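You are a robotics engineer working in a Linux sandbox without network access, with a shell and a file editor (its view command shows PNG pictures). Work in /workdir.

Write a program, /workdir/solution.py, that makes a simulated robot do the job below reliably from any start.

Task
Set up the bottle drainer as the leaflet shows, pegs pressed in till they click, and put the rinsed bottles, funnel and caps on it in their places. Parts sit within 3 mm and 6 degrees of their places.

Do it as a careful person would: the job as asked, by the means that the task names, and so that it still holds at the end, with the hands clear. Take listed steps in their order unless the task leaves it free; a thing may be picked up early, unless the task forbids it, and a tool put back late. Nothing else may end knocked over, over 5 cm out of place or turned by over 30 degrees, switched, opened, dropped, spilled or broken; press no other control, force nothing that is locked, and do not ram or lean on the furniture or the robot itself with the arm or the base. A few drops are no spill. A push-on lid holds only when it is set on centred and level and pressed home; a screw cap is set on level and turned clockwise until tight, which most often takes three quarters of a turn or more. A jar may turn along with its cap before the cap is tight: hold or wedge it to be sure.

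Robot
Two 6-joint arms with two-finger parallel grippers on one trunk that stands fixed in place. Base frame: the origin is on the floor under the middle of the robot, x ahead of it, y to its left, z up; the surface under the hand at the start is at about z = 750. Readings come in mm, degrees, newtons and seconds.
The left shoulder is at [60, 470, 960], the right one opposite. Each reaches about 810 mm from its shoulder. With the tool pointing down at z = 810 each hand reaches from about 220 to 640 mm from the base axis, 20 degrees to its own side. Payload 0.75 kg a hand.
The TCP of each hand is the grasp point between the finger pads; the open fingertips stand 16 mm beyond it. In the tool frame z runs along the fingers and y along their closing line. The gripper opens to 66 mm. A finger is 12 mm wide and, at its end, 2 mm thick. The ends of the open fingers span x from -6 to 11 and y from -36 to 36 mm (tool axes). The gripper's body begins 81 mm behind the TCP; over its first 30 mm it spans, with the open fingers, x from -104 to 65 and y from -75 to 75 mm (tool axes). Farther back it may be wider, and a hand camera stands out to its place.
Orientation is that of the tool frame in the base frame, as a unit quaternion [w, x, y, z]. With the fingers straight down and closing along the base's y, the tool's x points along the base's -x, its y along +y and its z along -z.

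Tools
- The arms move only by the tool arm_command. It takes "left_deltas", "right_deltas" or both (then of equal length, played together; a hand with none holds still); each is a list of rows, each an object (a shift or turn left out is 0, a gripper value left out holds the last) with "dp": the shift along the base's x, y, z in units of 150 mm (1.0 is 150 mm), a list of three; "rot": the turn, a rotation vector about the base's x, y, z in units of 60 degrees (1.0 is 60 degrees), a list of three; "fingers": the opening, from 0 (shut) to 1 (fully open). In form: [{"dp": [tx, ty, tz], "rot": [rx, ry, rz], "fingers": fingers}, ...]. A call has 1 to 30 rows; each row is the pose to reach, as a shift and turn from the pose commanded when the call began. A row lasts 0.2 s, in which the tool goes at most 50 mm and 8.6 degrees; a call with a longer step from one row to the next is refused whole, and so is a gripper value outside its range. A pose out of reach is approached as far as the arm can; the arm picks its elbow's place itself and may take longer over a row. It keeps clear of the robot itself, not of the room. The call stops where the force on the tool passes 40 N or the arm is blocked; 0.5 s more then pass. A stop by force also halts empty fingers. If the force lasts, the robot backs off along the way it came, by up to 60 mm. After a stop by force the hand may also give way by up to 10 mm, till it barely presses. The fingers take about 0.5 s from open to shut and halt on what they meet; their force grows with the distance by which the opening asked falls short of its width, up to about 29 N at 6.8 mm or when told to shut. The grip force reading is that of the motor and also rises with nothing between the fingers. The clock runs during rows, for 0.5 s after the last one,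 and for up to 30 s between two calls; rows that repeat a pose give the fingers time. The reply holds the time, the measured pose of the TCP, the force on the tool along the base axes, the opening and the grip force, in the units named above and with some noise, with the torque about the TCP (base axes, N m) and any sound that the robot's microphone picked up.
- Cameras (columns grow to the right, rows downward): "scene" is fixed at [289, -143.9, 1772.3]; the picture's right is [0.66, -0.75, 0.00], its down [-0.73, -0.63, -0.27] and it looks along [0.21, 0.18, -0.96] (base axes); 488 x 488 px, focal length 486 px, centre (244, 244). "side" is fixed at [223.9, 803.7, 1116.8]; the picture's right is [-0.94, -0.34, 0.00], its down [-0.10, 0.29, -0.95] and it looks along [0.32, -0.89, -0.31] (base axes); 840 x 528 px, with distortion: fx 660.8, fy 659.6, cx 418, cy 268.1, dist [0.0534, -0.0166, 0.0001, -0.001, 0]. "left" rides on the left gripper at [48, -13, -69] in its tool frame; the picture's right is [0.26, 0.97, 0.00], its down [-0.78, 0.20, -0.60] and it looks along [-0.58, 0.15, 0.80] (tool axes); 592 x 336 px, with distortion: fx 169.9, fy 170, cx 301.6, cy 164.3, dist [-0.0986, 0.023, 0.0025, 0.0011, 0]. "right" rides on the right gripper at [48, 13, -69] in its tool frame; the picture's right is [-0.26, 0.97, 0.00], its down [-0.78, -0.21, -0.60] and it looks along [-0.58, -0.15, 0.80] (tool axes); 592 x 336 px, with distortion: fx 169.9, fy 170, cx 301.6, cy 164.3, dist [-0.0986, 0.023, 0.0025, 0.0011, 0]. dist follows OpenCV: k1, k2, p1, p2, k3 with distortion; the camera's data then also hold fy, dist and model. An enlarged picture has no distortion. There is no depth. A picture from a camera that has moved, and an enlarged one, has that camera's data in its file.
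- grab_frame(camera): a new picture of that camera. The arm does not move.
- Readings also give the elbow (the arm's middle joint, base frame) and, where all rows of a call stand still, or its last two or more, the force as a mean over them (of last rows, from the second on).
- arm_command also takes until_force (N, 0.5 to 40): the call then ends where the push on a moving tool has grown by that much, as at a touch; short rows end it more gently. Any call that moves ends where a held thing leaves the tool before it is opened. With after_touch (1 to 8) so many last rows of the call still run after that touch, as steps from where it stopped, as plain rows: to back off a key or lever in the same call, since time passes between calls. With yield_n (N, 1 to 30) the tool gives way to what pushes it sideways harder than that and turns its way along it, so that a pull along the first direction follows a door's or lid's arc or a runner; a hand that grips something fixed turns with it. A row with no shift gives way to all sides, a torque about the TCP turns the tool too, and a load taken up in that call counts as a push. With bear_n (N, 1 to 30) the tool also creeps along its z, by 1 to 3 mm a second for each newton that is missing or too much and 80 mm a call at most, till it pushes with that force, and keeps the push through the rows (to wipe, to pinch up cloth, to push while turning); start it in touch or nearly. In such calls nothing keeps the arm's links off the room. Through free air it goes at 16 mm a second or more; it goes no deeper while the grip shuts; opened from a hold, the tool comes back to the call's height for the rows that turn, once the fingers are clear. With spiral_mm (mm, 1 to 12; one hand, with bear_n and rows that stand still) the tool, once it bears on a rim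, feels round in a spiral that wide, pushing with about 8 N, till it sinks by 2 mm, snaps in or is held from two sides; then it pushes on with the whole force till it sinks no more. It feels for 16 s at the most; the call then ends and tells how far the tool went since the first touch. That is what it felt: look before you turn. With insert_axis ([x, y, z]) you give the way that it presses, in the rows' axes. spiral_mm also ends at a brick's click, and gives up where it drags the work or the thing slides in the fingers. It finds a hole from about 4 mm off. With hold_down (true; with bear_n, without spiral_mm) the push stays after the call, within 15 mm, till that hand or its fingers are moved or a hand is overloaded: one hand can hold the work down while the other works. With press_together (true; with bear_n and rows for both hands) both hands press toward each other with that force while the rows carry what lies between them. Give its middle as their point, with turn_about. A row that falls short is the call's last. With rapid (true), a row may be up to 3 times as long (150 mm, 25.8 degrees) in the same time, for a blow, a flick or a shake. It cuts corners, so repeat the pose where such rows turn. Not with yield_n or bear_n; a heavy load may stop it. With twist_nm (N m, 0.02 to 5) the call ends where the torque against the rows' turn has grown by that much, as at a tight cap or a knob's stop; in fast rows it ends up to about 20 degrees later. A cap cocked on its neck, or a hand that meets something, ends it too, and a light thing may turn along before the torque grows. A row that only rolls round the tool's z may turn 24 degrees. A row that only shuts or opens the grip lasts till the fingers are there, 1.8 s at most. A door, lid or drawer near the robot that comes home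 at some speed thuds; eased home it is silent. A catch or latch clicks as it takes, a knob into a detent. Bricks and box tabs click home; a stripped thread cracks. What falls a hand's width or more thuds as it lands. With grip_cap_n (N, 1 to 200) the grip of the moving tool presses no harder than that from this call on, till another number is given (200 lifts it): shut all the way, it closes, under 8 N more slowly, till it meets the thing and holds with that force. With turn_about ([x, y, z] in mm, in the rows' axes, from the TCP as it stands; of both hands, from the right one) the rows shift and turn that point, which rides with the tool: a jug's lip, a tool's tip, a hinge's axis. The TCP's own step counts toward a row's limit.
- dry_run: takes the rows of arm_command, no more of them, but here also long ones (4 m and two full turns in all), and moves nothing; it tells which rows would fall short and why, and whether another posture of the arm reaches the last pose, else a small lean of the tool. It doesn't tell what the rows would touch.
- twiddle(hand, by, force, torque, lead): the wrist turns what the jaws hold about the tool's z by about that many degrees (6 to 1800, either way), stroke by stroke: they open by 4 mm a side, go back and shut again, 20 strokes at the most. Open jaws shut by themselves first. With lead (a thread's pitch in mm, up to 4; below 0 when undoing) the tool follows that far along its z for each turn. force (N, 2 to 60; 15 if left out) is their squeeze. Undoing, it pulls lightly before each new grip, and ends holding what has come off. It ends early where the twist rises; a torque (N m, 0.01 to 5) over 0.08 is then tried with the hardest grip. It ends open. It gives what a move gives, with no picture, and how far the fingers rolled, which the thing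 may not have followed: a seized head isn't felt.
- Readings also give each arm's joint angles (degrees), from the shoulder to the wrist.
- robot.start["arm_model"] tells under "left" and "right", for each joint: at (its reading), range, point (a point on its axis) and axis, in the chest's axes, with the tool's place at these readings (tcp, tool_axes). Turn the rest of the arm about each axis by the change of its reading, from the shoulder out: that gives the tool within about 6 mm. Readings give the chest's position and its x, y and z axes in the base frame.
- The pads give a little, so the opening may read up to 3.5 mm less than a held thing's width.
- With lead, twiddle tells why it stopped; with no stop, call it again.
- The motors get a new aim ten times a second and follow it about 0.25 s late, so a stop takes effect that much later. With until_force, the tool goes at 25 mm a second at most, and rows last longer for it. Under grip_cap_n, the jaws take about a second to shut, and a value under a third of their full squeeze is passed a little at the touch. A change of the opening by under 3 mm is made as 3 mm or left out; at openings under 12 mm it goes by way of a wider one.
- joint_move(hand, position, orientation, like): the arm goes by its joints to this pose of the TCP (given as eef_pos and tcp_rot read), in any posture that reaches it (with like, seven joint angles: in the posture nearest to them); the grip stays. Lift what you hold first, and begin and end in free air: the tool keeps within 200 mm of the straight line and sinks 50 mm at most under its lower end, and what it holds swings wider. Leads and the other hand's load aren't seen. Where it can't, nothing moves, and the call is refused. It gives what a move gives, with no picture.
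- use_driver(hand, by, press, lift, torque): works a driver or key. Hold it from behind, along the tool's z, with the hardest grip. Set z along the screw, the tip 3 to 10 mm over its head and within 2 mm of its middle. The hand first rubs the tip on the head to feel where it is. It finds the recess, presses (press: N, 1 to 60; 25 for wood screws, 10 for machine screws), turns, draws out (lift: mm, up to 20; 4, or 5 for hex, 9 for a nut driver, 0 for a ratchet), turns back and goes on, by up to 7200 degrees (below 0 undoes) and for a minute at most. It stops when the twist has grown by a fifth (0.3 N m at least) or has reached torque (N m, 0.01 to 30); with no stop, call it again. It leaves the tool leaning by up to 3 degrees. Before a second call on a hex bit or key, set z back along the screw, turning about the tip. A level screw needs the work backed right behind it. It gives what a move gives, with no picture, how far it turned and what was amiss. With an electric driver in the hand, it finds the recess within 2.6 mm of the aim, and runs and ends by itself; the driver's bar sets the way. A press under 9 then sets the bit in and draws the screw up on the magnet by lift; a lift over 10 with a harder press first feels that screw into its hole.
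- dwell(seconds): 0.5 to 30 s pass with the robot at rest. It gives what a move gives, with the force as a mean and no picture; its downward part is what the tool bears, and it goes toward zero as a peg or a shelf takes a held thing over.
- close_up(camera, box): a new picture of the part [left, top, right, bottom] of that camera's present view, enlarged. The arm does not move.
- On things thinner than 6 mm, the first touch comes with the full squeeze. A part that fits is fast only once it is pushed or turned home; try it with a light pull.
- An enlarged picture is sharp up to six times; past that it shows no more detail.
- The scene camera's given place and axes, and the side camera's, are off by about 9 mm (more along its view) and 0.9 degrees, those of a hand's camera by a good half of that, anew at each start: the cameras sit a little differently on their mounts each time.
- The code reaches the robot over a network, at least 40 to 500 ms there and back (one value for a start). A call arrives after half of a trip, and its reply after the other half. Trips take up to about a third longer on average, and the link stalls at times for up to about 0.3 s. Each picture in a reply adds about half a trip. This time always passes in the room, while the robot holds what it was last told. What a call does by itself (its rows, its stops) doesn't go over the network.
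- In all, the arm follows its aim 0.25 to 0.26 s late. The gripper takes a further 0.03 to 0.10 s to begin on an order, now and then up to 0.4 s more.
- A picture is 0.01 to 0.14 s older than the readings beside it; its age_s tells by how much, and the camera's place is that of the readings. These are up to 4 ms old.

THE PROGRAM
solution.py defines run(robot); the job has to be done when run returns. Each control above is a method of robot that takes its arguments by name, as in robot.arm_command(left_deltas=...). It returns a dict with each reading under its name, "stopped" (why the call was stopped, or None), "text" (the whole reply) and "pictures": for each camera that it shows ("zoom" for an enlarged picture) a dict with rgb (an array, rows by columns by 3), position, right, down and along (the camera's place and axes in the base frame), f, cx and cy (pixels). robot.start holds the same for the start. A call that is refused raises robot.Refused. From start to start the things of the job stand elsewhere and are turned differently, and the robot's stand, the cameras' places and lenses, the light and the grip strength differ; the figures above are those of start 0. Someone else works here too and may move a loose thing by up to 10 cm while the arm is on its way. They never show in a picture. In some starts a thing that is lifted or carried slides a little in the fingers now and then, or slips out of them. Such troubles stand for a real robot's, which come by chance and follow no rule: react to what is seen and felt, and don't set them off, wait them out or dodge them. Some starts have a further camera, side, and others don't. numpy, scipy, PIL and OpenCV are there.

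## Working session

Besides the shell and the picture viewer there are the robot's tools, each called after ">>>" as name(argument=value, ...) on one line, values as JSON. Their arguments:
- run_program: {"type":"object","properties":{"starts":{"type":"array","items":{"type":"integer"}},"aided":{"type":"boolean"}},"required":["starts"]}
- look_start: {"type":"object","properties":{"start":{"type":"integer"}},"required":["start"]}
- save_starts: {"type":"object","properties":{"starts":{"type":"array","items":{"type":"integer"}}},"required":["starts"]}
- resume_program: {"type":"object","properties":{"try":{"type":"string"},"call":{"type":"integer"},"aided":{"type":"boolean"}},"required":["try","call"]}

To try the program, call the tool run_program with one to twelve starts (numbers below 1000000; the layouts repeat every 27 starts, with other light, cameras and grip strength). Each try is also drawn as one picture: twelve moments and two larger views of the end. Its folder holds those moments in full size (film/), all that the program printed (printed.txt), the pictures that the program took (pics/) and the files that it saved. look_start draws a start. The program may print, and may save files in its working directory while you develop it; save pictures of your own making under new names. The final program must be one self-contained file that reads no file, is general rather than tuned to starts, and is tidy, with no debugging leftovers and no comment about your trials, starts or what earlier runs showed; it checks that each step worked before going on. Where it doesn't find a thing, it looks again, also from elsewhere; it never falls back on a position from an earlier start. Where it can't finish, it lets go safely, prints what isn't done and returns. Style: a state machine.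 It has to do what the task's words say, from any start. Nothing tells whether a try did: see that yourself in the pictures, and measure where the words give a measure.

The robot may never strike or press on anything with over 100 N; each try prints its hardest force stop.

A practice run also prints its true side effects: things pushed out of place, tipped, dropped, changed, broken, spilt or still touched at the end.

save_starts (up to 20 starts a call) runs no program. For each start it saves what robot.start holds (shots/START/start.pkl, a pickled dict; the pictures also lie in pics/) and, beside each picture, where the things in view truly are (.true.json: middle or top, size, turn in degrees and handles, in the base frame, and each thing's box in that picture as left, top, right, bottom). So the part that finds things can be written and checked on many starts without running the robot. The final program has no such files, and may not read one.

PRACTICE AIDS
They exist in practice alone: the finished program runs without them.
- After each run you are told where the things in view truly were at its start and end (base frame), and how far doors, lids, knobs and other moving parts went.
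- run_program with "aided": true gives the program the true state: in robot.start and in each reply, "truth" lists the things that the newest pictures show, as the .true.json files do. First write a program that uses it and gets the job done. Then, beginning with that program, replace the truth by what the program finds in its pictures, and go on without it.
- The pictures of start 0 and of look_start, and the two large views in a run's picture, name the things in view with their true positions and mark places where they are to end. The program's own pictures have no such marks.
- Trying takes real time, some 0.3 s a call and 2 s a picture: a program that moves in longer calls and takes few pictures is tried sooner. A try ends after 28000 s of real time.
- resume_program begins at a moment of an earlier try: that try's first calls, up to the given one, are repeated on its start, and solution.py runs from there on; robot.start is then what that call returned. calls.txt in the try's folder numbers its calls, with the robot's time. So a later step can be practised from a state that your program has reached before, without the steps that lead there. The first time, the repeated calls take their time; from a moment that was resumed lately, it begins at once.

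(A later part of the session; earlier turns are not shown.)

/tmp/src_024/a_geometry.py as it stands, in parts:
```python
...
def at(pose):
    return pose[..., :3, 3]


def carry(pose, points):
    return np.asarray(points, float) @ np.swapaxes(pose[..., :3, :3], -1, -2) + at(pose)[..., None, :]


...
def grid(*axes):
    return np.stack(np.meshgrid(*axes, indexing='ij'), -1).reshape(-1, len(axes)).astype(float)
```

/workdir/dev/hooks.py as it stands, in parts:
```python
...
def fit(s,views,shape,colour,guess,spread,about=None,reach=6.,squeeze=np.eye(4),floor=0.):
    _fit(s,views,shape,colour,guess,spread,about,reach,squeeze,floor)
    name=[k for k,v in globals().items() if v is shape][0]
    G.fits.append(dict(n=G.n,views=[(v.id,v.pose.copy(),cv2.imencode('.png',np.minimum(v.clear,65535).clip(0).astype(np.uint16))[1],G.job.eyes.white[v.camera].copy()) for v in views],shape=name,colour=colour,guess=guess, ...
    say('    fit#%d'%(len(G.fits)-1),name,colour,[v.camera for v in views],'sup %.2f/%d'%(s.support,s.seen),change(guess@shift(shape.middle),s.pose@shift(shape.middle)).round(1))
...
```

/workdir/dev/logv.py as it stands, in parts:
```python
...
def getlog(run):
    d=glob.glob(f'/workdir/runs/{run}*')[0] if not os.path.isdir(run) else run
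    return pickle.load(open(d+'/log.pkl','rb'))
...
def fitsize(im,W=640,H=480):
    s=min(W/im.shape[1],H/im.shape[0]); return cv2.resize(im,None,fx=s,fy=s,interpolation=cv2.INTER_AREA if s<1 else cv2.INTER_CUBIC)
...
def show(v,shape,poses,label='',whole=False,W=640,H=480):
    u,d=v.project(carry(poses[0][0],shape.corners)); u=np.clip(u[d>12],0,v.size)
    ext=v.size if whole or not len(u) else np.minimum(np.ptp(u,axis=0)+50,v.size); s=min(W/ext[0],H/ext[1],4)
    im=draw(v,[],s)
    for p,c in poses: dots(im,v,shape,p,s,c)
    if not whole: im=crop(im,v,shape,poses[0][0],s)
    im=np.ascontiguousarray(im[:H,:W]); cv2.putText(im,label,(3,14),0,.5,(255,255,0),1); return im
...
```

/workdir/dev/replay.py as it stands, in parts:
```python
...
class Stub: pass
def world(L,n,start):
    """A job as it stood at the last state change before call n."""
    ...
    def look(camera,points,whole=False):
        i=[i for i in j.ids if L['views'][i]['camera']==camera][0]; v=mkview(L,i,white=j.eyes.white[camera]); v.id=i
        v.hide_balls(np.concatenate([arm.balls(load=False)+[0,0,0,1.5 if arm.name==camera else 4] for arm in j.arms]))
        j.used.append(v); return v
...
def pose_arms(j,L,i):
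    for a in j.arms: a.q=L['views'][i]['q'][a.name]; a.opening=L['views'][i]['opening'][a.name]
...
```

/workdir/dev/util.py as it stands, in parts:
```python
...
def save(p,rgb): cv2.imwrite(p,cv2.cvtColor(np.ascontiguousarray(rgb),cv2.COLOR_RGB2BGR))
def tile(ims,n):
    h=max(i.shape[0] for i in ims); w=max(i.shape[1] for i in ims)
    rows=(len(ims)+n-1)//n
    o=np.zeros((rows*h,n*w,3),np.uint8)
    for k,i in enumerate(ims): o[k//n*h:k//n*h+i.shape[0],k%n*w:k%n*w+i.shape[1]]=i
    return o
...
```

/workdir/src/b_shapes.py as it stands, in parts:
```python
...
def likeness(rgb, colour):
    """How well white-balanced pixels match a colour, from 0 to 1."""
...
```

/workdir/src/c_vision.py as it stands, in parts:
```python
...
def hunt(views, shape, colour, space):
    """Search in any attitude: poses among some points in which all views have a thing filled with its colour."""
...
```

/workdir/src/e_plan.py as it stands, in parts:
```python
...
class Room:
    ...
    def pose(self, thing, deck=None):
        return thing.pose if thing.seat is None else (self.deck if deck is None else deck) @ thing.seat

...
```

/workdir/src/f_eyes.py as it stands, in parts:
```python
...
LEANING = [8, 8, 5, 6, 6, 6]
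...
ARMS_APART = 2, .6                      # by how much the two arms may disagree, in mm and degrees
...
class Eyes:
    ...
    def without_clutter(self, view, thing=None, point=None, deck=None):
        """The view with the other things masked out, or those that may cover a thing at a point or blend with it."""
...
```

```bash
cd /workdir; cat src/e_plan.py
```

```text
# ---------------------------------------------------------------- planning

def clearances(solids, balls):
    """Each ball's distance from the nearest solid, up to 40 mm."""
    gaps = np.full(balls.shape[:-1], 40.0)
    flat, out = balls.reshape(-1, 4), gaps.reshape(-1)
    for solid in solids if len(flat) else ():
        size = np.abs(solid.pose[:3, :3]) @ solid.half + 40
        near = np.flatnonzero(np.abs(flat[:, Z] - solid.pose[Z, 3]) < size[Z] + flat[:, 3])
        near = near[(np.abs(flat[near, :2] - at(solid.pose)[:2]) < size[:2] + flat[near, 3:]).all(1)]
        out[near] = np.minimum(out[near], solid.distance(flat[near, :3]) - flat[near, 3])
    return gaps


def gap_between(balls, others):
    apart = cdist(balls.reshape(-1, 4)[:, :3], others[:, :3]) - others[:, 3]
    return (apart.min(-1).reshape(balls.shape[:-1]) - balls[..., 3]).min(-1)


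def strain(q):
    """A cost of postures that are stretched or near a limit; it soars past one."""
    room = np.nan_to_num(np.minimum(q - LIMITS[:, 0], LIMITS[:, 1] - q), nan=-9)
    cost = ramp(room, np.array([10, 12, 25, 15, 20, 12]), 0) ** 2 * [1, 1, 2, 1, 1, 1] + 4 * np.maximum(-room, 0)
    return np.where((room > -4).all(-1), cost.sum(-1), np.inf)


def crowding(gaps, least, plenty):
    """A cost of narrow gaps; it soars under the least one."""
    cost = 3 * ramp(gaps, plenty, least) ** 2 + 4 * np.maximum(least - gaps, 0)
    return np.where(gaps > least - 4, cost, np.inf)


def rate(arm, ways, opening, solids):
    """The cost of each row of tool poses, from the arm's strain and the hand's room."""
    q = arm.joints(ways)
    cost = strain(q).max(-1) + np.nan_to_num(np.ptp(q, axis=-2).max(-1) / 60) ** 2
    good = np.isfinite(cost)
    if good.any():
        gaps = clearances(solids, arm.balls(q[good], opening, load=False)).min(-2)
        tips = np.flatnonzero(hand_balls(arm.side, opening)[:, Z] > -10)
        cost[good] += crowding(gaps[:, tips].min(-1), 0, 4) + crowding(np.delete(gaps, tips, -1).min(-1), 2, 14)
    return cost


def stooping(arm, tools):
    """A rough cost of tool poses just over the table."""
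    return strain(arm.joints(tools)) + 12 * ramp(tools[..., Z, Z], -.7, -.2) ** 2


def grips(shape):
    """Poses of the tool in a thing's frame, with the cost of carrying and of setting the thing so."""
    top, rolls = shape.top, [0, 180]
    if shape.kind == 'peg':
        ideal, setting = 45, np.r_[grid([38, 50], [35, 45, 52, 60, 68], [0], [4]), grid([44], [60, 68], [0], [12.5])]
        carrying = np.r_[grid([top - 14], [0, 25, 45, 65], rolls, [4]), grid([top - 24], [70, 90, 110], rolls, [12.5])]
    elif shape.kind == 'rail':
        ideal, setting, carrying = 25, grid([24], [0, 15, 25, 35, 45], rolls, [9]), np.zeros((0, 4))
    elif shape.kind == 'cap':
        ideal, setting = 25, np.r_[grid([12], [0, 15, 25, 35, 42, 48], rolls, [8]), grid([15.4], [0, 10], rolls, [14])]
        carrying = np.r_[grid([9], [60, 90], rolls, [6]), grid([5], [140, 160, 180], rolls, [12])]
    elif shape.kind == 'funnel':
        ideal, setting = 30, grid([48, 59], [10, 20, 30, 40, 50, 60, 75], rolls, [7])
        carrying = grid([56], [0, 90], rolls, [7])
    else:
        ideal, setting = 60, grid(top - np.array([14, 26, 45]), [35, 45, 55, 65, 75, 90], rolls, [5])
        carrying = np.r_[grid([36, 48], [70, 90, 110, 125], rolls, [5]), grid([top - 14], [110, 140, 180], rolls, [5]),
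                         grid([36, top - 20], [90], rolls, [13.5])]
    height, tilt, roll, depth = np.r_[setting, carrying].T
    poses = shift(np.outer(height, [0, 0, 1])) @ aimed(FACET if shape.kind == 'bottle' else 0, tilt, roll)
    poses = poses @ shift(np.outer(depth, [0, 0, -1]) - [1.5, 0, 0])
    body = hand_balls(1, shape.width + 6)
    gaps = clearances(shape.solids, carry_balls(poses, body[body[:, Z] < -50])).min(-1)
    to_carry = crowding(gaps, 2, 8) + (depth > 10) * 1.5 + (depth > 13) * 3
    to_set = np.where(np.arange(len(poses)) < len(setting), ((tilt - ideal) / 40) ** 2 + roll / 360, np.inf)
    fit = gaps > 2
    return poses[fit], to_carry[fit], to_set[fit]


def attitudes(shape, fallen=False):
    """The ways in which a thing rests on a plane: the steadiest one, or all in which it may lie after a fall."""
    tilts = {'peg': [92], 'funnel': [0, 108], 'cap': [0, 90], 'rail': [0], 'bottle': [-90, 180]}[shape.kind]
    rests = [spin(Y, tilt) for tilt in tilts] + [spin(X, 90)] * (shape.kind == 'bottle')
    poses = []
    for rest in rests if fallen else rests[:1]:
        rest = shift(0, 0, -carry_balls(rest, shape.balls).dot([0, 0, 1, -1]).min()) @ rest
        upright = shape.round and abs(rest[Z, Z]) > .99
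        poses.append(spin(Z, np.arange(1 if upright else 30) * 12.0) @ rest)
    return np.concatenate(poses)


def roomy(shape):
    """The opening with which the fingers go around a thing."""
    return min(OPEN, shape.width + (10 if shape.kind == 'cap' else 16))


def loose(shape):
    """The opening with which the fingers let a thing go."""
    return shape.width + {'cap': 7, 'bottle': 14, 'drainer': 15}.get(shape.kind, 10)


def hover_height(thing):
    """How far above its place a thing is clear of what it goes on or into."""
    if thing.shape.kind in ('bottle', 'funnel'):
        return thing.base.shape.top - thing.place[Z, 3] + 10
    return {'peg': 17.0, 'rail': 14.0, 'cap': 20.0}[thing.shape.kind]


def rail_way(side):
    """Poses of the rail from its place, for the arm on one side.

    The corner farthest from the shoulder dips into the trough first. The rail then slides against the trough's end
    and its side, which square it, and is laid flat.
    """
    out = np.array([1, -side, 1])
    corner = out * [16.8, 109.8, 0]
    x, y, z, roll, pitch = np.transpose([(-3, -3, 13, 8, 1.2), (-3, -3, 3.5, 8, 1.2), (-3, 3, 3.5, 8, 1.2),
                                         (-3, 2.5, 3, 8, 0), (3, 1.5, 3, 8, 0), (2.5, 1.5, 2, 0, 0)])
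    return shift(corner + out * np.c_[x, y, z]) @ spin(X, side * pitch) @ spin(Y, roll) @ shift(-corner)


STANDOFF, LIFT, REGRIP_COST = 45.0, 30.0, 2.5
FACET = 5.5                                    # off its wide axis, a bottle has flats that lie well on the pads
LINE_OF_SIGHT = np.array([-.15, 0, .989])      # of a hand's camera past the fingers, in the tool frame
SHOULDER_UP = -np.eye(6)[1]
SPOUT_DROPS = (2.0, 12.0, 24.0, 36.0, 48.0)
Move = namedtuple('Move', 'cost arm grip drop', defaults=(0.0,))     # grip: the tool's pose in the thing's frame


def cheapest(moves):
    return min(moves, key=lambda move: move.cost)


class Room:
    """Where things stand, and what the arms can do there."""

    def __init__(self, things):
        self.things, self.deck, self.centre, self.trays, self.backdrop = things, None, None, [], []
        self.furniture = [block((100, 1100), (-900, 900), (600, TABLE)), block((-300, 165), (-700, 700), (600, 835))]

    def pose(self, thing, deck=None):
        return thing.pose if thing.seat is None else (self.deck if deck is None else deck) @ thing.seat

    def move(self, correction):
        self.deck = correction @ self.deck
        self.centre = at(self.deck)[:2]
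        for solids in (self.trays, self.backdrop):
            solids[:] = [solid.placed(correction) for solid in solids]
        for thing in self.things:
            thing.pose = None if thing.pose is None else correction @ thing.pose

    def add_tray(self, shape, pose):
        x, y = shape.corners.max(0)[:2]
        self.trays += [solid.placed(level(pose, 0)) for solid in open_box(x, y, 4, TABLE, TRAY, TRAY_RIM)]

    def add_backdrop(self, tray):
        """The leaflet behind the drainer and the basket behind the parts tray, as near as they may stand."""
        x, y = self.centre
        front = max([tray[X, 3] + 127] + [thing.pose[X, 3] + 28 for thing in self.things
                                          if thing.shape is CAP and thing.pose is not None])
        self.backdrop = [block((0, 60), (-170, 340), (0, 290)).placed(shift(x + 118, y, TABLE) @ spin(Y, 22)),
                         block((front, front + 350), (y - 450, y - 165), (TABLE, TABLE + 85))]

    def stands(self):
        """The trays and the drainer."""
        drainer = [] if self.deck is None else open_box(98, 128, 3, TABLE - DECK, 0, 5)
        return self.trays + [solid.placed(self.deck) for solid in drainer]

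    def solids(self, *leaving_out):
        return self.furniture + self.backdrop + self.stands() + [
            solid.placed(self.pose(thing)) for thing in self.things
            if thing not in leaving_out and self.pose(thing) is not None for solid in thing.shape.solids]

    def floor(self, point):
        """The height of the table, tray or deck under a point."""
        heights = np.array([TABLE, TRAY, DECK])
        probes = np.c_[np.tile(point[:2], (3, 1)), heights - 1.5, np.zeros(3)]
        return heights[clearances(self.stands(), probes) < 0].max(initial=TABLE)

    def allot(self, thing):
        """Gives a place one of the like loose parts: one that may lie in the way, else the one most in the open."""
        def rank(part):
            urgent = (part.fallen or part.slot is None and part.shape is not CAP) and thing.tries < 4
            return urgent, -np.inf if part.pose is None else part.pose[Y, 3]
        best = max((part for part in self.things
                    if part.shape is thing.shape and part.colour == thing.colour and part.seat is None), key=rank)
        for key in ('pose', 'slot', 'relayed', 'fallen'):
            vars(thing)[key], vars(best)[key] = vars(best)[key], vars(thing)[key]

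    def takes(self, arm, thing, poses, where=None):
        """For each grip, the best way to take a thing from where it is, or from elsewhere; retries differ."""
        poses = thing.shape.turns @ poses[:, None]
        tools = (self.pose(thing) if where is None else where) @ poses
        ways = [tools @ shift(0, 0, -STANDOFF), tools @ shift(0, 0, -18), tools, shift(0, 0, LIFT) @ tools]
        cost = rate(arm, np.stack(ways, 2), roomy(thing.shape), self.solids(thing))
        closing = np.concatenate([hand_balls(arm.side, opening)
                                  for opening in np.linspace(thing.shape.width, roomy(thing.shape), 4)])
        rims = clearances(self.stands(), carry_balls(tools, closing[closing[:, Z] > 0])).min(-1)
        cost += 30 * ramp(rims, .3, -1)
        cost += np.random.default_rng(thing.tries).random(cost.shape) * np.clip(thing.tries - 1, 0, 2)
        return [Move(row.min(), arm, turned_grips[row.argmin()]) for turned_grips, row in zip(poses, cost)]

    def sets(self, arm, thing, poses):
        """For each grip, the best way to set a thing in its place."""
        poses, solids, moves = thing.shape.turns @ poses[:, None], self.solids(thing), []
        for drop in SPOUT_DROPS if thing.shape is FUNNEL else (0.0,):
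            place = shift(0, 0, drop) @ self.deck @ thing.place
            ways = [shift(0, 0, height) @ place @ poses for height in np.linspace(0, hover_height(thing) - drop, 4)]
            ways += [place @ poses @ shift(0, 0, -back) for back in (STANDOFF / 2, STANDOFF)]
            ways += [place @ rail_way(arm.side)[-2] @ poses] if thing.shape is RAIL else []
            cost = rate(arm, np.stack(ways, 2), loose(thing.shape), solids) + drop / 12
            moves.append([Move(row.min(), arm, turned_grips[row.argmin()], drop)
                          for turned_grips, row in zip(poses, cost)])
        return [cheapest(choices) for choices in zip(*moves)]

    def final_grips(self, arm, thing):
        """The grips with which an arm can set a thing, the best first."""
        poses, to_carry, to_set = grips(thing.shape)
        fit = np.isfinite(to_set)
        moves = [Move(move.cost + cost, arm, pose) for move, pose, cost
                 in zip(self.sets(arm, thing, poses[fit]), poses[fit], (to_carry + to_set)[fit])]
        return sorted((move for move in moves if np.isfinite(move.cost)), key=lambda move: move.cost)

    def fetching(self, arms, thing):
        """The best way to take a thing, and whether it has to be gripped anew then."""
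        poses, to_carry, _ = grips(thing.shape)
        finals = [move for arm in arms for move in self.final_grips(arm, thing)]
        direct, passed = [Move(np.inf, None, None)], [Move(np.inf, None, None)]
        for arm in arms:
            moves = [move for move in finals if move.arm is arm]
            takes = self.takes(arm, thing, np.array([move.grip for move in moves])) if moves else []
            direct += [take._replace(cost=take.cost + move.cost) for take, move in zip(takes, moves)]
        if finals and cheapest(finals).cost + REGRIP_COST < cheapest(direct).cost:
            takes = [take._replace(cost=take.cost + cost)
                     for arm in arms for take, cost in zip(self.takes(arm, thing, poses), to_carry)]
            for take in sorted(takes, key=lambda take: take.cost)[:36]:
                if take.cost + cheapest(finals).cost + REGRIP_COST < cheapest(direct + passed).cost:
                    passed.append(take._replace(cost=take.cost + min(regrip_costs(thing, take, finals))))
        best = cheapest(direct + passed)
        if not np.isfinite(best.cost):
            raise Trouble(f'no hand can bring the {thing.name} to its place')
        return best, best.cost < cheapest(direct).cost

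    def resting_places(self, thing):
        """Poses in which a thing would lie free on the table or in a tray."""
        shape, rests = thing.shape, attitudes(thing.shape)
        spots = grid(self.centre[X] + np.arange(-150, 61, 21), self.centre[Y] + np.arange(-380, 341, 24), [0])
        spots[:, Z] = [self.floor(spot) for spot in spots]
        poses = shift(spots[spots[:, Z] < DECK, None] - carry(rests, [shape.middle])[:, 0] * [1, 1, 0]) @ rests
        balls = carry_balls(shift(0, 0, 12) @ poses, shape.balls[::3])
        return poses[clearances(self.solids(thing), balls).min(-1) > 11.5]

    def relay(self, arm):
        """The tool's pose for laying down what it holds, as level as it can and where it is easily taken anew."""
        thing, shape = arm.held, arm.held.shape
        poses, solids, chance = self.resting_places(thing), self.solids(thing), np.random.default_rng(thing.tries)
        finals = [move for hand in (arm, arm.partner) for move in self.final_grips(hand, thing)[:5]]
        onward = np.full(len(poses), 12.0)
        for cost, hand, grip, _ in finals:
            onward = np.minimum(onward, cost + stooping(hand, poses[:, None] @ shape.turns @ grip).min(-1))
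        for swing in (0, 15, -15, 35, -35, 60, -60):
            tools = poses[:, None] @ shape.turns @ inv(arm.grip) @ spin(Y, swing)
            cost = stooping(arm, tools) / 2 + onward[:, None] + chance.random(tools.shape[:2])
            spots, turns = np.unravel_index(np.argsort(cost, None)[:400], cost.shape)
            lowest = [carry_balls(pose, shape.balls).dot([0, 0, 1, -1]).min(-1)
                      for pose in (poses[spots], tools[spots, turns] @ arm.grip)]
            tools = shift(np.outer(lowest[0] - lowest[1] + .5, [0, 0, 1])) @ tools[spots, turns]
            ways = np.stack([tools, shift(0, 0, LIFT) @ tools, tools @ shift(0, 0, -STANDOFF)], 1)
            cost, choices = rate(arm, ways, loose(shape), solids) / 2, []
            for k in np.argsort(cost + onward[spots])[:16]:
                taking = [move.cost + self.takes(move.arm, thing, move.grip[None], poses[spots[k]])[0].cost
                          for move in finals]
                choices.append(Move(cost[k] + min(taking + [12]), arm, tools[k]))
            if choices and cheapest(choices).cost < 15:
                return cheapest(choices).grip
        raise Trouble(f'there is no spot to put the {thing.name} down')

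    def meeting(self, thing, first, seconds):
        """Where in the air one hand gives a thing to the other: its pose, and the taker's grip."""
        middle = shift(-thing.shape.middle)
        attitudes = twist(np.c_[np.zeros((2500, 3)), Rotation.random(2500, 1).as_rotvec(degrees=True)])
        points = grid([270, 340, 410], [-90, 0, 90], [1010, 1080])
        poses = (shift(points)[:, None] @ attitudes @ middle).reshape(-1, 4, 4)
        giving = first.arm.joints(poses @ first.grip)
        cost = strain(giving) + np.abs(giving - first.arm.q).max(-1) / 150 + (poses[:, Z, 3] - 1000) / 200
        poses, cost, solids = poses[np.isfinite(cost)], cost[np.isfinite(cost)], self.solids(thing)
        backs = shift(np.outer([0, STANDOFF, 2 * STANDOFF], [0, 0, -1]))
        for second in seconds:
            ways = [move.arm.joints((poses @ move.grip)[:, None] @ backs) for move in (first, second)]
            total = cost + second.cost + sum(strain(q).max(-1) + np.ptp(q, axis=1).max(-1) / 50 for q in ways)
            for k in np.argsort(total)[:min(60, np.isfinite(total).sum())]:
                hands = [move.arm.balls(q[k], OPEN, load=False) for move, q in zip((first, second), ways)]
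                hands.append(carry_balls(poses[k], thing.shape.balls))
                if (min(clearances(solids, balls).min() for balls in hands) > 35
                        and gap_between(hands[0][0, -9:], hands[1][0, -9:]) > 30):
                    return poses[k], second.grip
        raise Trouble(f'the hands cannot meet to pass the {thing.name}')


def second_grips(shape, first, moves):
    """The ways in which a second hand can grip what the first one holds, the best first."""
    backs = shift(np.outer([0, 20, STANDOFF], [0, 0, -1]))
    holding = carry_balls(first.grip, hand_balls(first.arm.side, shape.width))
    leaving = carry_balls(first.grip @ backs, hand_balls(first.arm.side, loose(shape))).reshape(-1, 4)
    found = []
    for move in moves[:24]:
        poses = shape.turns @ move.grip
        coming = carry_balls(poses[:, None] @ backs, hand_balls(move.arm.side, roomy(shape)))
        gripping = carry_balls(poses, hand_balls(move.arm.side, shape.width))
        gaps = np.minimum(gap_between(coming, holding).min(-1), gap_between(gripping, leaving))
        found += [Move(move.cost + cost, move.arm, pose) for pose, cost in zip(poses, crowding(gaps, 2, 12))]
    return sorted(found, key=lambda move: move.cost)


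def regrip_costs(thing, first, finals):
    """The costs of getting from a first grip to a final one: from hand to hand, and by way of the table."""
    shape, by_table = thing.shape, REGRIP_COST + min([move.cost for move in finals], default=0) + 6 * thing.relayed
    if shape is FUNNEL or shape is CAP and first.grip[Z, Z] < -.6:
        return np.inf, by_table + 3 * (shape is CAP)
    seconds = second_grips(shape, first, [move for move in finals if move.arm is not first.arm])
    return REGRIP_COST + (seconds[0].cost if seconds else np.inf), by_table + (20 if shape is CAP else 3)


def exits(arm, q):
    """Costs and waypoints of getting clear from a posture: by the shoulder, straight up or straight back."""
    tool, steps = arm.tool(q), [(lift, q + lift * SHOULDER_UP) for lift in (4, 8, 13, 19, 27)]
    for far in (50, 100):
        postures = arm.joints(np.array([shift(0, 0, far) @ tool, tool @ shift(0, 0, -far)]))
        steps += [(far / 3, step) for step in postures if strain(step) < 4 and np.abs(step - q).max() < 30]
    return [(0, [])] + [(cost, [step]) for cost, step in steps]


def ways_over(arm, goal):
    """Lists of waypoints that get clear at either end, the plainest first."""
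    ways = [(a + b + max(a, b) / 2, first + last) for a, first in exits(arm, arm.q) for b, last in exits(arm, goal)]
    return [waypoints for _, waypoints in sorted(ways, key=lambda way: way[0])]


def ways_round(arm, goal):
    """Lists of waypoints on which some joints move before the others."""
    start, chance = arm.q, np.random.default_rng(0)
    for _ in range(120):
        via = start + chance.integers(2, size=6) * (goal - start) + chance.normal(0, [12, 12, 15, 9, 9, 0])
        yield [start + 8 * SHOULDER_UP] * chance.integers(2) + [np.clip(via + 15 * SHOULDER_UP, *LIMITS.T)]


def route(room, arm, goal, opening=None):
    """Waypoints to some joint angles, and the room to spare on them."""
    solids, others = room.solids(arm.held), arm.partner.balls()

    def spare(waypoints):
        corners = [arm.q] + waypoints + [goal]
        q = np.concatenate([np.linspace(a, b, 2 + int(np.abs(b - a).max() / 2)) for a, b in zip(corners, corners[1:])])
        balls = arm.balls(q, max(arm.opening, opening or 0))
        gaps = clearances(solids, balls).min(-1)
        gaps[::3] = np.minimum(gaps[::3], gap_between(balls[::3, ::3], others[::3]) - 10)
        gone = np.r_[0, np.cumsum(norm(np.diff(at(arm.tool(q)), axis=0)))]
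        needed = np.minimum(25, np.minimum(gaps[0] - 3 + .2 * gone, gaps[-1] - 3 + .2 * (gone[-1] - gone)))
        return (gaps - needed).min() - 50 * (gaps.min() < min(gaps[0], 0) - 3)

    best, most = [], -np.inf
    for ways in (ways_over, ways_round):
        for waypoints in ways(arm, goal):
            best, most = max((best, most), (waypoints, spare(waypoints)), key=lambda way: way[1])
            if most >= 0:
                break
        if most > -8 or most < -45 and not arm.partner.held:
            break
    return [q for q in best for _ in range(2)], most


def lookouts(room, arm, target, distances, lowest):
    """Postures in which a hand's camera sees a point past the fingers, and the lines of sight."""
    attitudes = aimed(*grid(np.arange(-180, 180, 20), np.arange(0, 91, 15), np.arange(-180, 180, 30)).T)
    sight = attitudes[:, :3, :3] @ LINE_OF_SIGHT
    steep = -sight[:, Z] > np.sin(np.radians(lowest))
    attitudes, sight = attitudes[steep], sight[steep]
    eyes = np.concatenate([shift(target - far * sight) @ attitudes for far in distances])
    q, sight = arm.joints(eyes @ shift(-at(arm.mount))), np.tile(sight, (len(distances), 1))
    good = strain(q) < 1.2
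    good[good] = clearances(room.solids(), arm.balls(q[good], OPEN)[:, ::2]).min(-1) > 38
    return q[good], sight[good]


def in_sight(arm, q, points):
    """For each posture, the share of some points that a hand's camera has in its picture, clear of the fingers."""
    local = carry(inv(arm.camera(q)), points)
    fingers = carry_balls(inv(arm.mount), hand_balls(arm.side, OPEN))
    fingers = fingers[fingers[:, Z] > 25]
    far = norm(fingers[:, :3])
    cosines = local / norm(local)[..., None] @ (fingers[:, :3] / far[:, None]).T
    hidden = (cosines > np.cos(np.arcsin(fingers[:, 3] / far) + .03)).any(-1)
    return ((np.abs(local[..., :2]) < local[..., Z:] * [1.4, .88]).all(-1) & ~hidden).mean(-1)


def outposts(room, worker, ways, points):
    """Postures, the best first, from which the idle hand sees the points that go with each of a worker's poses."""
    watcher, postures, every = worker.partner, worker.joints(ways), points.reshape(-1, 3)
    target = (at(room.deck) + 2 * every.mean(0)) / 3
    q, sight = lookouts(room, watcher, target, (300, 370, 440), 24)
    toward = target - at(watcher.camera())
    if 250 < norm(toward) < 480:
        q, sight = np.r_[[watcher.q], q], np.r_[[toward / norm(toward)], sight]
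    own, far = every.mean(0) - at(worker.camera(postures[0])), np.abs(q - watcher.q).max(1)
    corners = carry(room.deck, grid([-98, 0, 98], [-128, 0, 128], [0]))
    cost = (strain(q) + 2.5 * (sight @ own / norm(own)) ** 2 + 6 * (sight[:, Z] + .6) ** 2
            + norm(at(watcher.camera(q)) - target) / 200 + np.minimum(far, 8 + far / 10) / 10
            - 8 * in_sight(watcher, q, every) - 3 * in_sight(watcher, q, corners))
    q, cost = q[np.argsort(cost)[:600]], np.sort(cost)[:600]
    hands, lenses, solids = worker.balls(postures, load=False)[:, ::2], at(watcher.camera(q)), room.solids()
    for hand, marks in zip(hands, points):
        lines = marks[:, None] + np.linspace(.08, .6, 14)[:, None] * (lenses[:, None] - marks)[:, :, None]
        lines = np.concatenate([lines, np.zeros(lines.shape[:-1] + (1,))], -1)
        blocked = np.minimum(clearances(solids, lines).min(-1), gap_between(lines, hand)) < 3
        cost += 5 * blocked.mean(1) / len(ways)
    q = q[np.argsort(cost)[:200]]
    return q[gap_between(watcher.balls(q, OPEN)[:, ::2], np.r_[hands.reshape(-1, 4), worker.balls()]) > 45]


def overlooks(room, arm, spot, slant):
    """Postures, the best first, from which a hand's camera sees all round a spot of the table, at some slant."""
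    target = np.r_[spot[:2], DECK + 40]
    q, sight = lookouts(room, arm, target, (280, 340, 400), 30)
    corners = target + grid([-100, 0, 100], [-130, 0, 130], [-40, 90])
    return q[np.argsort(strain(q) + 6 * norm(sight - slant) ** 2 - 8 * in_sight(arm, q, corners))]


def telling_postures(arm, q, deck, count):
    """Those among some postures whose pictures of the deck tell most about an arm's errors."""
    loose_errors = ARM_FREEDOM * np.r_[np.ones(12), 10, 10, 1, 1, 1]
    seen = np.array([inv(arm.camera(q, arm.errors + step)) @ deck for step in .01 * np.diag(loose_errors)])
    slopes = np.moveaxis(untwist(inv(inv(arm.camera(q)) @ deck) @ seen), 0, -1) / .01
    news = np.einsum('nia,nib,i->nab', slopes, slopes, np.array([.4, .4, .6, .15, .15, .08]) ** -2.)
    known, chosen, last = np.eye(len(loose_errors)), [], arm.q
    for _ in range(count):
        gain = np.linalg.slogdet(known + news)[1] - np.abs(q - last).max(1) / 150
        known, last = known + news[gain.argmax()], q[gain.argmax()]
        chosen.append(last)
    ordered = [arm.q]
    while chosen:
        ordered.append(chosen.pop(int(np.argmin([np.abs(p - ordered[-1]).max() for p in chosen]))))
    return ordered[1:]


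def fit_errors(arms, sightings, deck):
    """Fits the arms' errors and the deck's pose to the deck as their cameras saw it."""
    def unpack(values):
        errors = dict(zip(arms, values[3:].reshape(len(arms), -1) * ARM_FREEDOM))
        return errors, deck @ twist([20 * values[0], 20 * values[1], 0, 0, 0, 2 * values[2]])

    def misses(values):
        errors, pose = unpack(values)
        return np.concatenate([values] + [weight @ untwist(inv(arm.camera(q, errors[arm]) @ seen) @ pose)
                                          for arm, q, seen, weight in sightings])
    start = np.concatenate([np.zeros(3)] + [arm.errors / ARM_FREEDOM for arm in arms])
    result = least_squares(misses, start, loss='soft_l1', f_scale=2, max_nfev=25, xtol=1e-4)
    errors, pose = unpack(result.x)
    for arm in arms:
        arm.errors = errors[arm]
    return pose, np.abs(result.fun[len(start):].reshape(-1, 6)).max(1)
```

```bash
cd /workdir/dev; cat h103.py; cat replay.py; cat lib.py | head -60
```

```text
from replay import *
L=getlog('024_start103'); j=world(L,383,103); R=j.room; t=j.thing
views=[]
for i in (136,140,142):
    pose_arms(j,L,i); j.ids=[i]; v=j.eyes.look(L['views'][i]['camera'],None); v.doubt=ARMS_APART; views.append(v)
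space=np.r_[at(R.deck)[:2],750]+grid(np.arange(-160,130,4),np.arange(-160,160,4),np.arange(4,140,4))
t0=time.time(); P=hunt([j.eyes.without_clutter(v) for v in views],t.shape,t.colour,space); print(time.time()-t0,len(P))
ims=[]
for p in P[:4]:
    f=j.eyes.fit(views,t,p,LEANING,5); print(carry(p,[t.shape.middle]),p[:3,Z],carry(f.pose,[t.shape.middle]),f.pose[:3,Z],f.support,f.seen)
    if len(ims)<6: ims+=[show(v,t.shape,[(f.pose,(255,0,0)),(p,(0,0,255))],'',False,400,330) for v in views]
save('/workdir/v/log.png',tile(ims,3))
"""Replays logged looks with the present source."""
from fin import *
import types
class Stub: pass
def world(L,n,start):
    """A job as it stood at the last state change before call n."""
    r=Stub(); r.start=load(start%27); j=Job(r); st=L['states'][max(k for k in L['states'] if k<n)]
    by={t.name:t for t in j.room.things}
    for a in j.arms:
        d=dict(st['arms'][a.name]); h=d.pop('held'); vars(a).update(d); a.held=h and by[h]; a.errors=np.r_[a.errors,0,0][:17]
    j.room.deck=st['deck']; j.room.centre=st['centre']; j.eyes.scene=st['scene']; j.eyes.white=st['white']
    for k,v in st['solids'].items(): setattr(j.room,k,[Solid(*s) for s in v])
    for t in j.room.things: t.pose,t.seat,t.slot,t.done,t.tries,t.clicked=st["things"][t.name]
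    j.thing=st['thing'] and by[st['thing']]; j.state=st['state']; j.used=[]
    def look(camera,points,whole=False):
        i=[i for i in j.ids if L['views'][i]['camera']==camera][0]; v=mkview(L,i,white=j.eyes.white[camera]); v.id=i
        v.hide_balls(np.concatenate([arm.balls(load=False)+[0,0,0,1.5 if arm.name==camera else 4] for arm in j.arms]))
        j.used.append(v); return v
    j.eyes.look=look
    return j
def pose_arms(j,L,i):
    for a in j.arms: a.q=L['views'][i]['q'][a.name]; a.opening=L['views'][i]['opening'][a.name]
def true_offset(L,ids,thing,near):
    """True offset of the thing's middle from its place, tilt and turn"""
    tr=[t for i in ids for t in L['views'][i]['truth'] or []]; d=[t for t in tr if t['name']=='bottle drainer']
    name={'peg':'long peg','rail':'cap rail','cap':'rinsed cap','funnel':'small funnel'}.get(thing.shape.kind,'rinsed '+thing.name)
    c=[t for t in tr if t['name']==name and norm(t['centre']-near)<25]
    if not d or not c or 'short' in thing.name: return None
    t=min(c,key=lambda t:norm(t['centre']-near)); D=shift(*d[0]['centre'][:2],DECK)@spin(Z,d[0]['yaw']+90)
    return np.r_[at(inv(D@thing.place@shift(thing.shape.middle))@shift(t['centre'])),min(t['tilt'],180-t['tilt']),(t['yaw']-d[0]['yaw']+90)%180-90]
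def compares(run,start):
    """Yields (job, arm, logged fit, index) for each three-camera comparison"""
    L=getlog(f'/workdir/runs/{run}_start{start}')
    for k,f in enumerate(L['fits']):
        if len(f['views'])>1 and f['shape']!='DRAINER' and L['views'][f['views'][0][0]+1]['camera']=='scene':
            i=f['views'][0][0]; j=world(L,L['views'][i]['n'],start); j.ids=[i,i+1,i+2]; pose_arms(j,L,i); arm=getattr(j,L['views'][i]['camera'])
            if j.state=='adjust': j.thing.seat=None; arm.held=j.thing
            if arm.held: arm.grip=inv(arm.tool())@f['guess']
            j.L=L; j.true=true_offset(L,j.ids,j.thing,carry(f['pose'],[j.thing.shape.middle])[0])
            yield j,arm,f,k
def est(deck,thing,pose):
    e=inv(deck@thing.place)@pose
    return np.r_[carry(e,[thing.shape.middle])[0]-thing.shape.middle,np.degrees(np.arccos(min(1,e[2,2]))),(yaw(e)+90)%180-90]
STARTS=[0,1,2,3,4,6,8,10,13,15,18,19]
import glob,pickle,time,sys,os,json
for f in sorted(glob.glob('/workdir/src/[a-z]_*.py')): exec(compile(open(f).read(),f,'exec'))
from util import load,truth,save,tile,scatter
np.set_printoptions(precision=2,suppress=True,linewidth=200)
def draw(view,items,scale=1,gamma=.7):
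    im=(255*np.clip(view.rgb/1.1,0,1)**gamma).astype(np.uint8)
    h=view.clear<6e4; im[h]=(im[h]*.7+[60,0,60]).astype(np.uint8)
    im=cv2.resize(im,None,fx=scale,fy=scale,interpolation=cv2.INTER_CUBIC)
    for shape,pose,col in items:
        P,n=outline(view,shape,pose,True)
        if not len(P): continue
        for u in (view.project(carry(pose,P))[0]+.5)*scale-.5: im[int(round(u[1])),int(round(u[0]))]=col
    return im
```

```bash
cd /workdir; cat src/d_arm.py
```

```text
# ---------------------------------------------------------------- the arms

LIMITS = np.array([[-160, 160], [-95, 65], [40, 160], [-166, 166], [14, 120], [-166, 166]], float)
STIFFNESS = np.array([1.2, 3.3, 4.5, .8, .8, .5])     # N m per degree
RUN_UP = np.array([1.2, 3.5, 1.5, 1.2, 1.2, 1.2])     # from how far a joint comes to rest repeatably
NIMBLE = np.array([1, .25, 1, .5, .5, .3])            # how well a joint takes small steps
ARM_FREEDOM = np.array([1, .7, .7, 3, 2, 3, 5, 5, 7, .6, .6, .6, 1.5, 1.5, 1.5, .4, .4])
OPEN = 66.0


def links(q):
    """Frames of the six joints and of the tool, from the shoulder."""
    q = np.moveaxis(np.asarray(q, float), -1, 0)
    frames = [spin(Z, q[0])]
    for step in (spin(Y, q[1]), shift(59.55, 0, 300) @ spin(Y, q[2]), shift(0, 0, 300) @ spin(Z, q[3]),
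                 spin(Y, q[4]), spin(Z, q[5]), shift(0, 0, 199.74)):
        frames.append(frames[-1] @ step)
    return frames


def angles(tool):
    """Joint angles for a tool pose from the shoulder: elbow up, wrist bent forward. NaN if out of reach."""
    wrist = at(tool) - 199.74 * tool[..., :3, Z]
    upper, offset = np.hypot(59.55, 300), np.arctan2(59.55, 300)
    cosine = (norm(wrist) ** 2 - upper ** 2 - 300 ** 2) / (600 * upper)
    bend = np.arccos(np.where(np.abs(cosine) < 1, cosine, np.nan))
    lean = np.arctan2(norm(wrist[..., :2]), wrist[..., Z]) - np.arctan2(300 * np.sin(bend), upper + 300 * cosine)
    q = np.degrees([np.arctan2(wrist[..., Y], wrist[..., X]), lean - offset, bend + offset])
    m = spin(Y, -q[1] - q[2]) @ spin(Z, -q[0]) @ tool
    hand = np.degrees([np.arctan2(m[..., Y, Z], m[..., X, Z]), np.arccos(np.clip(m[..., Z, Z], -1, 1)),
                       np.arctan2(m[..., Z, Y], -m[..., Z, X])])
    return np.moveaxis(np.concatenate([q, hand]), 0, -1)


def torques(q, point, force, joints=6):
    """Joint torques in N m from a force at a point, which is given from the shoulder."""
    frames = links(q)
    return np.array([np.cross(point - at(frame), force) @ frame[:3, axis] / 1000 * (k < joints)
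                     for k, (frame, axis) in enumerate(zip(frames, (Z, Y, Y, Z, Y, Z)))])


def give(q):
    """By how much the joints sag under the arm's weight, and by how much their friction lets them trail."""
    frames = links(q)
    loads = ((at(frames[2]), 6.5, 2), (at(frames[3]), 5.5, 3), (carry(frames[6], [[-5, 0, -90]])[0], 6.5, 6))
    torque = sum(torques(q, point, [0, 0, -weight], joints) for point, weight, joints in loads)
    return (torque * [0, .18, .075, .67, .25, 5] + [0, .11, .146, 0, -.07, 0],
            np.abs(torque) * [0, .075, 0, 0, 0, 0] + [.15, .58, .3, .1, .18, .1])


def hand_balls(side, opening):
    """The gripper as balls (x, y, z, radius) in the tool frame."""
    balls = []
    for z in (14.5, 12, 9, 5, 0, -6, -13, -22, -33, -45, -57):
        low, high, thick = (np.interp(-z, [-16, 0, 45, 60], values) for values in
                            ([-4, -8, -26, -23], [7, 11, 26, 23], [2, 8, 27, 22]))
        radius = thick / 2
        for x in np.linspace(low + radius, high - radius, int((high - low) / thick) + 1):
            balls += [(x, way * (opening / 2 + radius), z, radius) for way in (1, -1)]
    balls += list(grid([-32, -10, 12], np.linspace(-63, 63, 8), [-81], [14]))
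    balls += [(52, -13 * side, -78, 15), (32, -8 * side, -83, 9), (-100, 0, -112, 27), (-68, 0, -122, 18),
              (-45, 0, -120, 18), (-8, 0, -115, 33), (0, 0, -150, 30), (0, 0, -180, 36), (0, 0, -205, 36)]
    return np.array(balls, float)


def carry_balls(pose, balls):
    centres = carry(pose, balls[:, :3])
    return np.concatenate([centres, np.broadcast_to(balls[:, 3:], centres.shape[:-1] + (1,))], -1)


class Arm:
    """One arm. Joint angles are as they are read; poses are the true ones, after calibration."""

    def __init__(self, robot, name):
        self.robot, self.name, self.side = robot, name, 1 if name == 'left' else -1
        self.shoulder = shift(60, 470 * self.side, 960)
        self.errors = 0 * ARM_FREEDOM   # of the joints (6), the camera's mount (6) and the base (5)
        self.sounds, self.partner = '', None
        self.read(robot.start)
        self.mount = inv(self.shoulder @ links(self.q)[-1]) @ camera_pose(robot.start['pictures'][name])
        self.mount[:3, 3] = 47.7, -12.65 * self.side, -69.3
        self.aim, self.way, self.trim = self.q.copy(), np.zeros(6), np.zeros(6)
        self.engaged = None             # the shape that the fingers are round
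        self.held = self.grip = None    # the thing in the fingers and its pose in the tool frame

    def read(self, reply):
        self.reply = reply
        self.sounds += ' '.join(line for line in reply['text'].splitlines() if line.startswith('heard'))
        self.opening = reply[self.name + '_opening']
        q = np.array(reply[self.name + '_joint angles'])[[0, 1, 3, 4, 5, 6]]
        q[[0, 3, 5]] *= -self.side
        tool = shift(reply[self.name + '_eef_pos'])
        tool[:3, :3] = Rotation.from_quat(np.roll(reply[self.name + '_tcp_rot'], -1)).as_matrix()
        poses = self.shoulder @ links(q + np.r_[np.zeros((1, 6)), .01 * np.eye(6)])[-1]
        misses = change(poses, tool) / [.1, .1, .1, .06, .06, .06]
        slope = (misses[0] - misses[1:]) / .01
        self.q = q + np.linalg.solve(slope @ slope.T + np.eye(6) / .06 ** 2, slope @ misses[0])

    def base(self, errors):
        return self.shoulder @ twist([*errors[12:], 0])

    def frames(self, q, errors=None):
        errors = self.errors if errors is None else errors
        base = self.base(errors)
        return [base @ frame for frame in links(q + errors[:6])]

    def tool(self, q=None):
        return self.frames(self.q if q is None else q)[-1]

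    def load(self):
        """The pose of the held thing."""
        return self.tool() @ self.grip

    def camera(self, q=None, errors=None):
        errors = self.errors if errors is None else errors
        return self.frames(self.q if q is None else q, errors)[-1] @ self.mount @ twist(errors[6:12])

    def joints(self, tool):
        return angles(inv(self.base(self.errors)) @ tool) - self.errors[:6]

    def balls(self, q=None, opening=None, load=True):
        """The hand, what it holds and the forearm as balls in the world."""
        frames = self.frames(self.q if q is None else q)
        hand = hand_balls(self.side, self.opening if opening is None else opening)
        if load and self.held:
            hand = np.r_[hand, carry_balls(self.grip, self.held.shape.balls)]
        forearm = grid([0], [0], np.arange(-300, -20, 45), [34])
        return np.concatenate([carry_balls(frames[-1], hand), carry_balls(frames[3], forearm)], -2)

    def send(self, path, opening=None, **options):
        """Commands a list of joint angles, in as many rows as they need."""
        rows = [self.aim]
        for q in path:
            for count in range(1, 200):
                part = np.linspace(rows[-1], q, count + 1)
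                poses = links(part)[-1]
                steps = change(poses[:-1], poses[1:])
                if norm(steps[:, :3]).max() < 48 and norm(steps[:, 3:]).max() < 8.3:
                    break
            rows += list(part[1:])
        grip = {} if opening is None else {'fingers': float(np.clip(opening / OPEN, 0, 1))}
        while len(rows) > 1:
            poses = links(rows[:31])[-1]
            steps = change(poses[0], poses[1:])
            count = int(np.cumprod(norm(steps[:, 3:]) < 168).sum())
            deltas = [dict(grip, dp=list(step[:3] / 150), rot=list(step[3:] / 60)) for step in steps[:count]]
            reply = self.robot.arm_command(**{self.name + '_deltas': deltas}, **options)
            rows = rows[count:]
            self.aim = rows[0]
            for arm in (self, self.partner):
                arm.read(reply)
            if reply['stopped'] or np.abs(self.q - self.aim - give(self.q)[0]).max() > 8:
                raise Trouble(f'the {self.name} arm did not get there: {reply["stopped"] or "it fell short"}')

    def rest_at(self, q):
        """Gives the arm an absolute aim, since a call that ends short leaves the last one unknown."""
        tool = self.shoulder @ links(q)[-1]
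        like = np.insert(q * [-self.side, 1, 1, -self.side, 1, -self.side], 2, 0)
        turn = np.roll(Rotation.from_matrix(tool[:3, :3]).as_quat(), 1)
        self.aim, self.way, self.trim = q.copy(), np.zeros(6), np.zeros(6)
        try:
            self.read(self.robot.joint_move(hand=self.name, position=list(at(tool)), orientation=list(turn),
                                            like=list(like)))
        except self.robot.Refused:
            self.aim = self.q.copy()

    def command(self, q):
        sag, trail = give(q)
        return q - sag + trail * self.way - self.trim

    def commands(self, path):
        """What takes the joints along a path, making up for sag and friction."""
        commands, last = [], self.q + self.aim - self.command(self.q)
        for q in path:
            self.way = np.clip(self.way + (q - last) / .15, -1, 1)
            commands.append(self.command(q))
            last = q
        return np.array(commands)

    def follow(self, path, opening=None):
        self.send(self.commands(path), opening)

    def line(self, start, goal, pace):
        """Joint angles along a straight line of the tool, pace mm apart."""
        path = self.joints(between(start, goal, int(norm(at(goal) - at(start)) / pace) + 1))
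        if not np.isfinite(path).all() or np.abs(np.diff(np.r_[[self.q], path], axis=0)).max() > 45:
            raise Trouble(f'the {self.name} arm cannot go straight there')
        return path

    def glide(self, offset, pace=8.0):
        """Shifts the tool along a straight line."""
        self.follow(self.line(self.tool(), shift(offset) @ self.tool(), pace))

    def steer(self, tool, pace=6.0):
        """Goes straight on to a pose, and notes by how much the joints miss it."""
        path = self.line(self.tool(), tool, pace)
        self.follow(np.r_[path, path[-1:]])
        self.trim = self.trim + .5 * np.clip(self.q - path[-1], -1, 1)

    def settle(self, tool, onward, within=1.2, rounds=2, path=(), opening=None):
        """Brings the tool to rest at a pose, each joint arriving the way that it has to go on."""
        q, ahead = self.joints(tool), self.joints(shift(onward) @ tool)
        if not np.isfinite(q + ahead).all():
            raise Trouble(f'the {self.name} arm cannot reach there')
        way = np.where(np.abs(ahead - q) > .1, np.sign(ahead - q), 1.0)
        back = -way * RUN_UP
        away = at(self.tool(q + back + 2 * give(q)[1] * way)) - at(tool)
        back += (q - ahead) * max(0, (away @ onward / norm(onward) + 3) / norm(onward))
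        for _ in range(rounds):
            self.way = way
            aim = self.command(q)
            path = [waypoint - give(waypoint)[0] for waypoint in path]
            self.send(path + [aim + back * k / 6 for k in (6, 6, 5, 4, 3, 2, 1, 0, 0)], opening)
            self.trim = self.trim + .6 * np.clip(self.q - q, -1.5, 1.5)
            path = ()
            if norm(at(self.tool()) - at(tool)) < within:
                break

    def creep(self, tool, point, within=.6, rounds=6):
        """Nudges the joints till a point in the tool frame is straight over or under where a tool pose has it."""
        weight = np.array([1, 1, .15, .6, .6, .3]) ** 2
        for _ in range(rounds):
            poses = self.tool(self.q + np.r_[np.zeros((1, 6)), .01 * np.eye(6)])
            misses = change(poses @ shift(point), tool @ shift(point))
            if norm(misses[0, :2]) < within:
                break
            slope = (misses[0] - misses[1:]) / .01
            step = np.linalg.solve(slope * weight @ slope.T + np.diag((1.2 / NIMBLE) ** 2), slope * weight @ misses[0])
            step[1] = max(step[1], 0)
            way = np.clip(self.way + step / .1, -1, 1)
            nudge, self.way = .8 * step + .7 * give(self.q)[1] * (way - self.way), way
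            self.send([self.aim + nudge] * 2)
        self.trim = self.trim + self.command(self.q) - self.aim

    def push(self, aims, point, forces):
        """Commands joint angles together with the deflections that press down at a point."""
        per_newton = torques(self.q + self.errors[:6], point - at(self.shoulder), [0, 0, -1]) / STIFFNESS
        self.send(aims + np.outer(forces, per_newton))

    def ease(self):
        """Stops pressing."""
        self.way, self.trim = np.zeros(6), np.zeros(6)
        self.send(np.linspace(self.aim, self.command(self.q), 4)[1:])

    def open(self, opening, rows=1):
        self.send([self.aim] * rows, opening)

    def close(self, shape):
        """Closes the fingers, gently on a soft thing, and tells whether they hold it."""
        self.send([self.aim], 0, grip_cap_n=14 if shape.soft else 200)
        return self.holds(shape)

    def holds(self, shape):
        least, most = (-9, .3) if shape.soft else (-5, 3)
        return least < self.opening - shape.width < most

    def squeeze(self, shape, pose):
        """How the fingers flatten a soft thing at a pose, in the thing's frame."""
        grip = inv(self.tool()) @ pose
        return inv(grip) @ np.diag([1, min(1, (self.opening + 1.2) / shape.width) if shape.soft else 1, 1, 1]) @ grip
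```

```bash
cd /workdir/dev; export OMP_NUM_THREADS=1 OPENBLAS_NUM_THREADS=1; cat > h103b.py <<'E'
from replay import *
L=getlog('025_start103'); j=world(L,416,103); R=j.room; t=j.thing
ids=[i for i,v in enumerate(L['views']) if 416<=v['n']<=418]; print(ids)
guess=t.pose; t.pose=None
views=[]
for i in ids:
    pose_arms(j,L,i); j.ids=[i]; v=j.eyes.look(L['views'][i]['camera'],None); v.doubt=ARMS_APART; views.append(v)
space=np.r_[at(guess)[:2],750]+grid(np.arange(-150,151,4),np.arange(-150,151,4),np.arange(4,140,4))
cl=[j.eyes.without_clutter(v) for v in views]
t0=time.time(); P=hunt(cl,t.shape,t.colour,space); print(time.time()-t0,len(P))
ims=[]
for p in [guess]+list(P[:4]):
    f=j.eyes.fit(views,t,p,LEANING,5); print(carry(p,[t.shape.middle]),p[:3,Z],carry(f.pose,[t.shape.middle]),f.pose[:3,Z],f.support,f.seen)
    f=j.eyes.fit(views,t,f.pose,LEANING,5); print('   again',carry(f.pose,[t.shape.middle]),f.pose[:3,Z],f.support,f.seen)
    if len(ims)<6: ims+=[show(v,t.shape,[(f.pose,(255,0,0)),(p,(0,0,255))],'',False,400,300) for v in views]
ims+=[fitsize(np.repeat((255*likeness(v.rgb,'red')*np.isinf(v.clear)).astype(np.uint8)[...,None],3,-1),400,300) for v in cl]
save('/workdir/v/log.png',tile(ims,3))
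E
python h103b.py
```

```text
[17, 18, 19]
1.4212620258331299 23
[[ 445.8  -243.89  786.98]] [0. 0. 1.] [[ 440.91 -247.69  793.27]] [-0.12 -0.12  0.99] 0.6217854782217944 470
   again [[ 445.11 -251.28  792.54]] [-0.   -0.25  0.97] 0.8617093749402379 519
[[ 430.4  -219.11  790.67]] [-0.45  0.82  0.36] [[ 425.73 -218.95  792.02]] [-0.48  0.78  0.41] 0.26131933567645604 494
   again [[ 424.54 -220.73  792.23]] [-0.54  0.73  0.43] 0.27357282526080234 483
[[ 452.49 -250.59  775.1 ]] [ 0.65 -0.75 -0.11] [[ 453.4  -253.75  777.9 ]] [ 0.57 -0.79 -0.21] 0.2742144395959579 507
   again [[ 451.05 -256.02  781.15]] [ 0.62 -0.73 -0.3 ] 0.270850664283263 479
[[ 446.11 -249.55  788.42]] [ 0.57 -0.68  0.47] [[ 447.35 -255.41  789.61]] [ 0.63 -0.67  0.39] 0.32286840785739995 509
   again [[ 447.12 -255.83  790.8 ]] [ 0.63 -0.66  0.41] 0.32793424167438795 531
[[ 455.53 -234.64  770.1 ]] [ 0.9   0.15 -0.42] [[ 454.79 -228.64  769.1 ]] [ 0.86  0.35 -0.37] 0.22134225164974894 513
   again [[ 453.11 -226.54  772.21]] [ 0.83  0.44 -0.33] 0.23116179430795775 485
```

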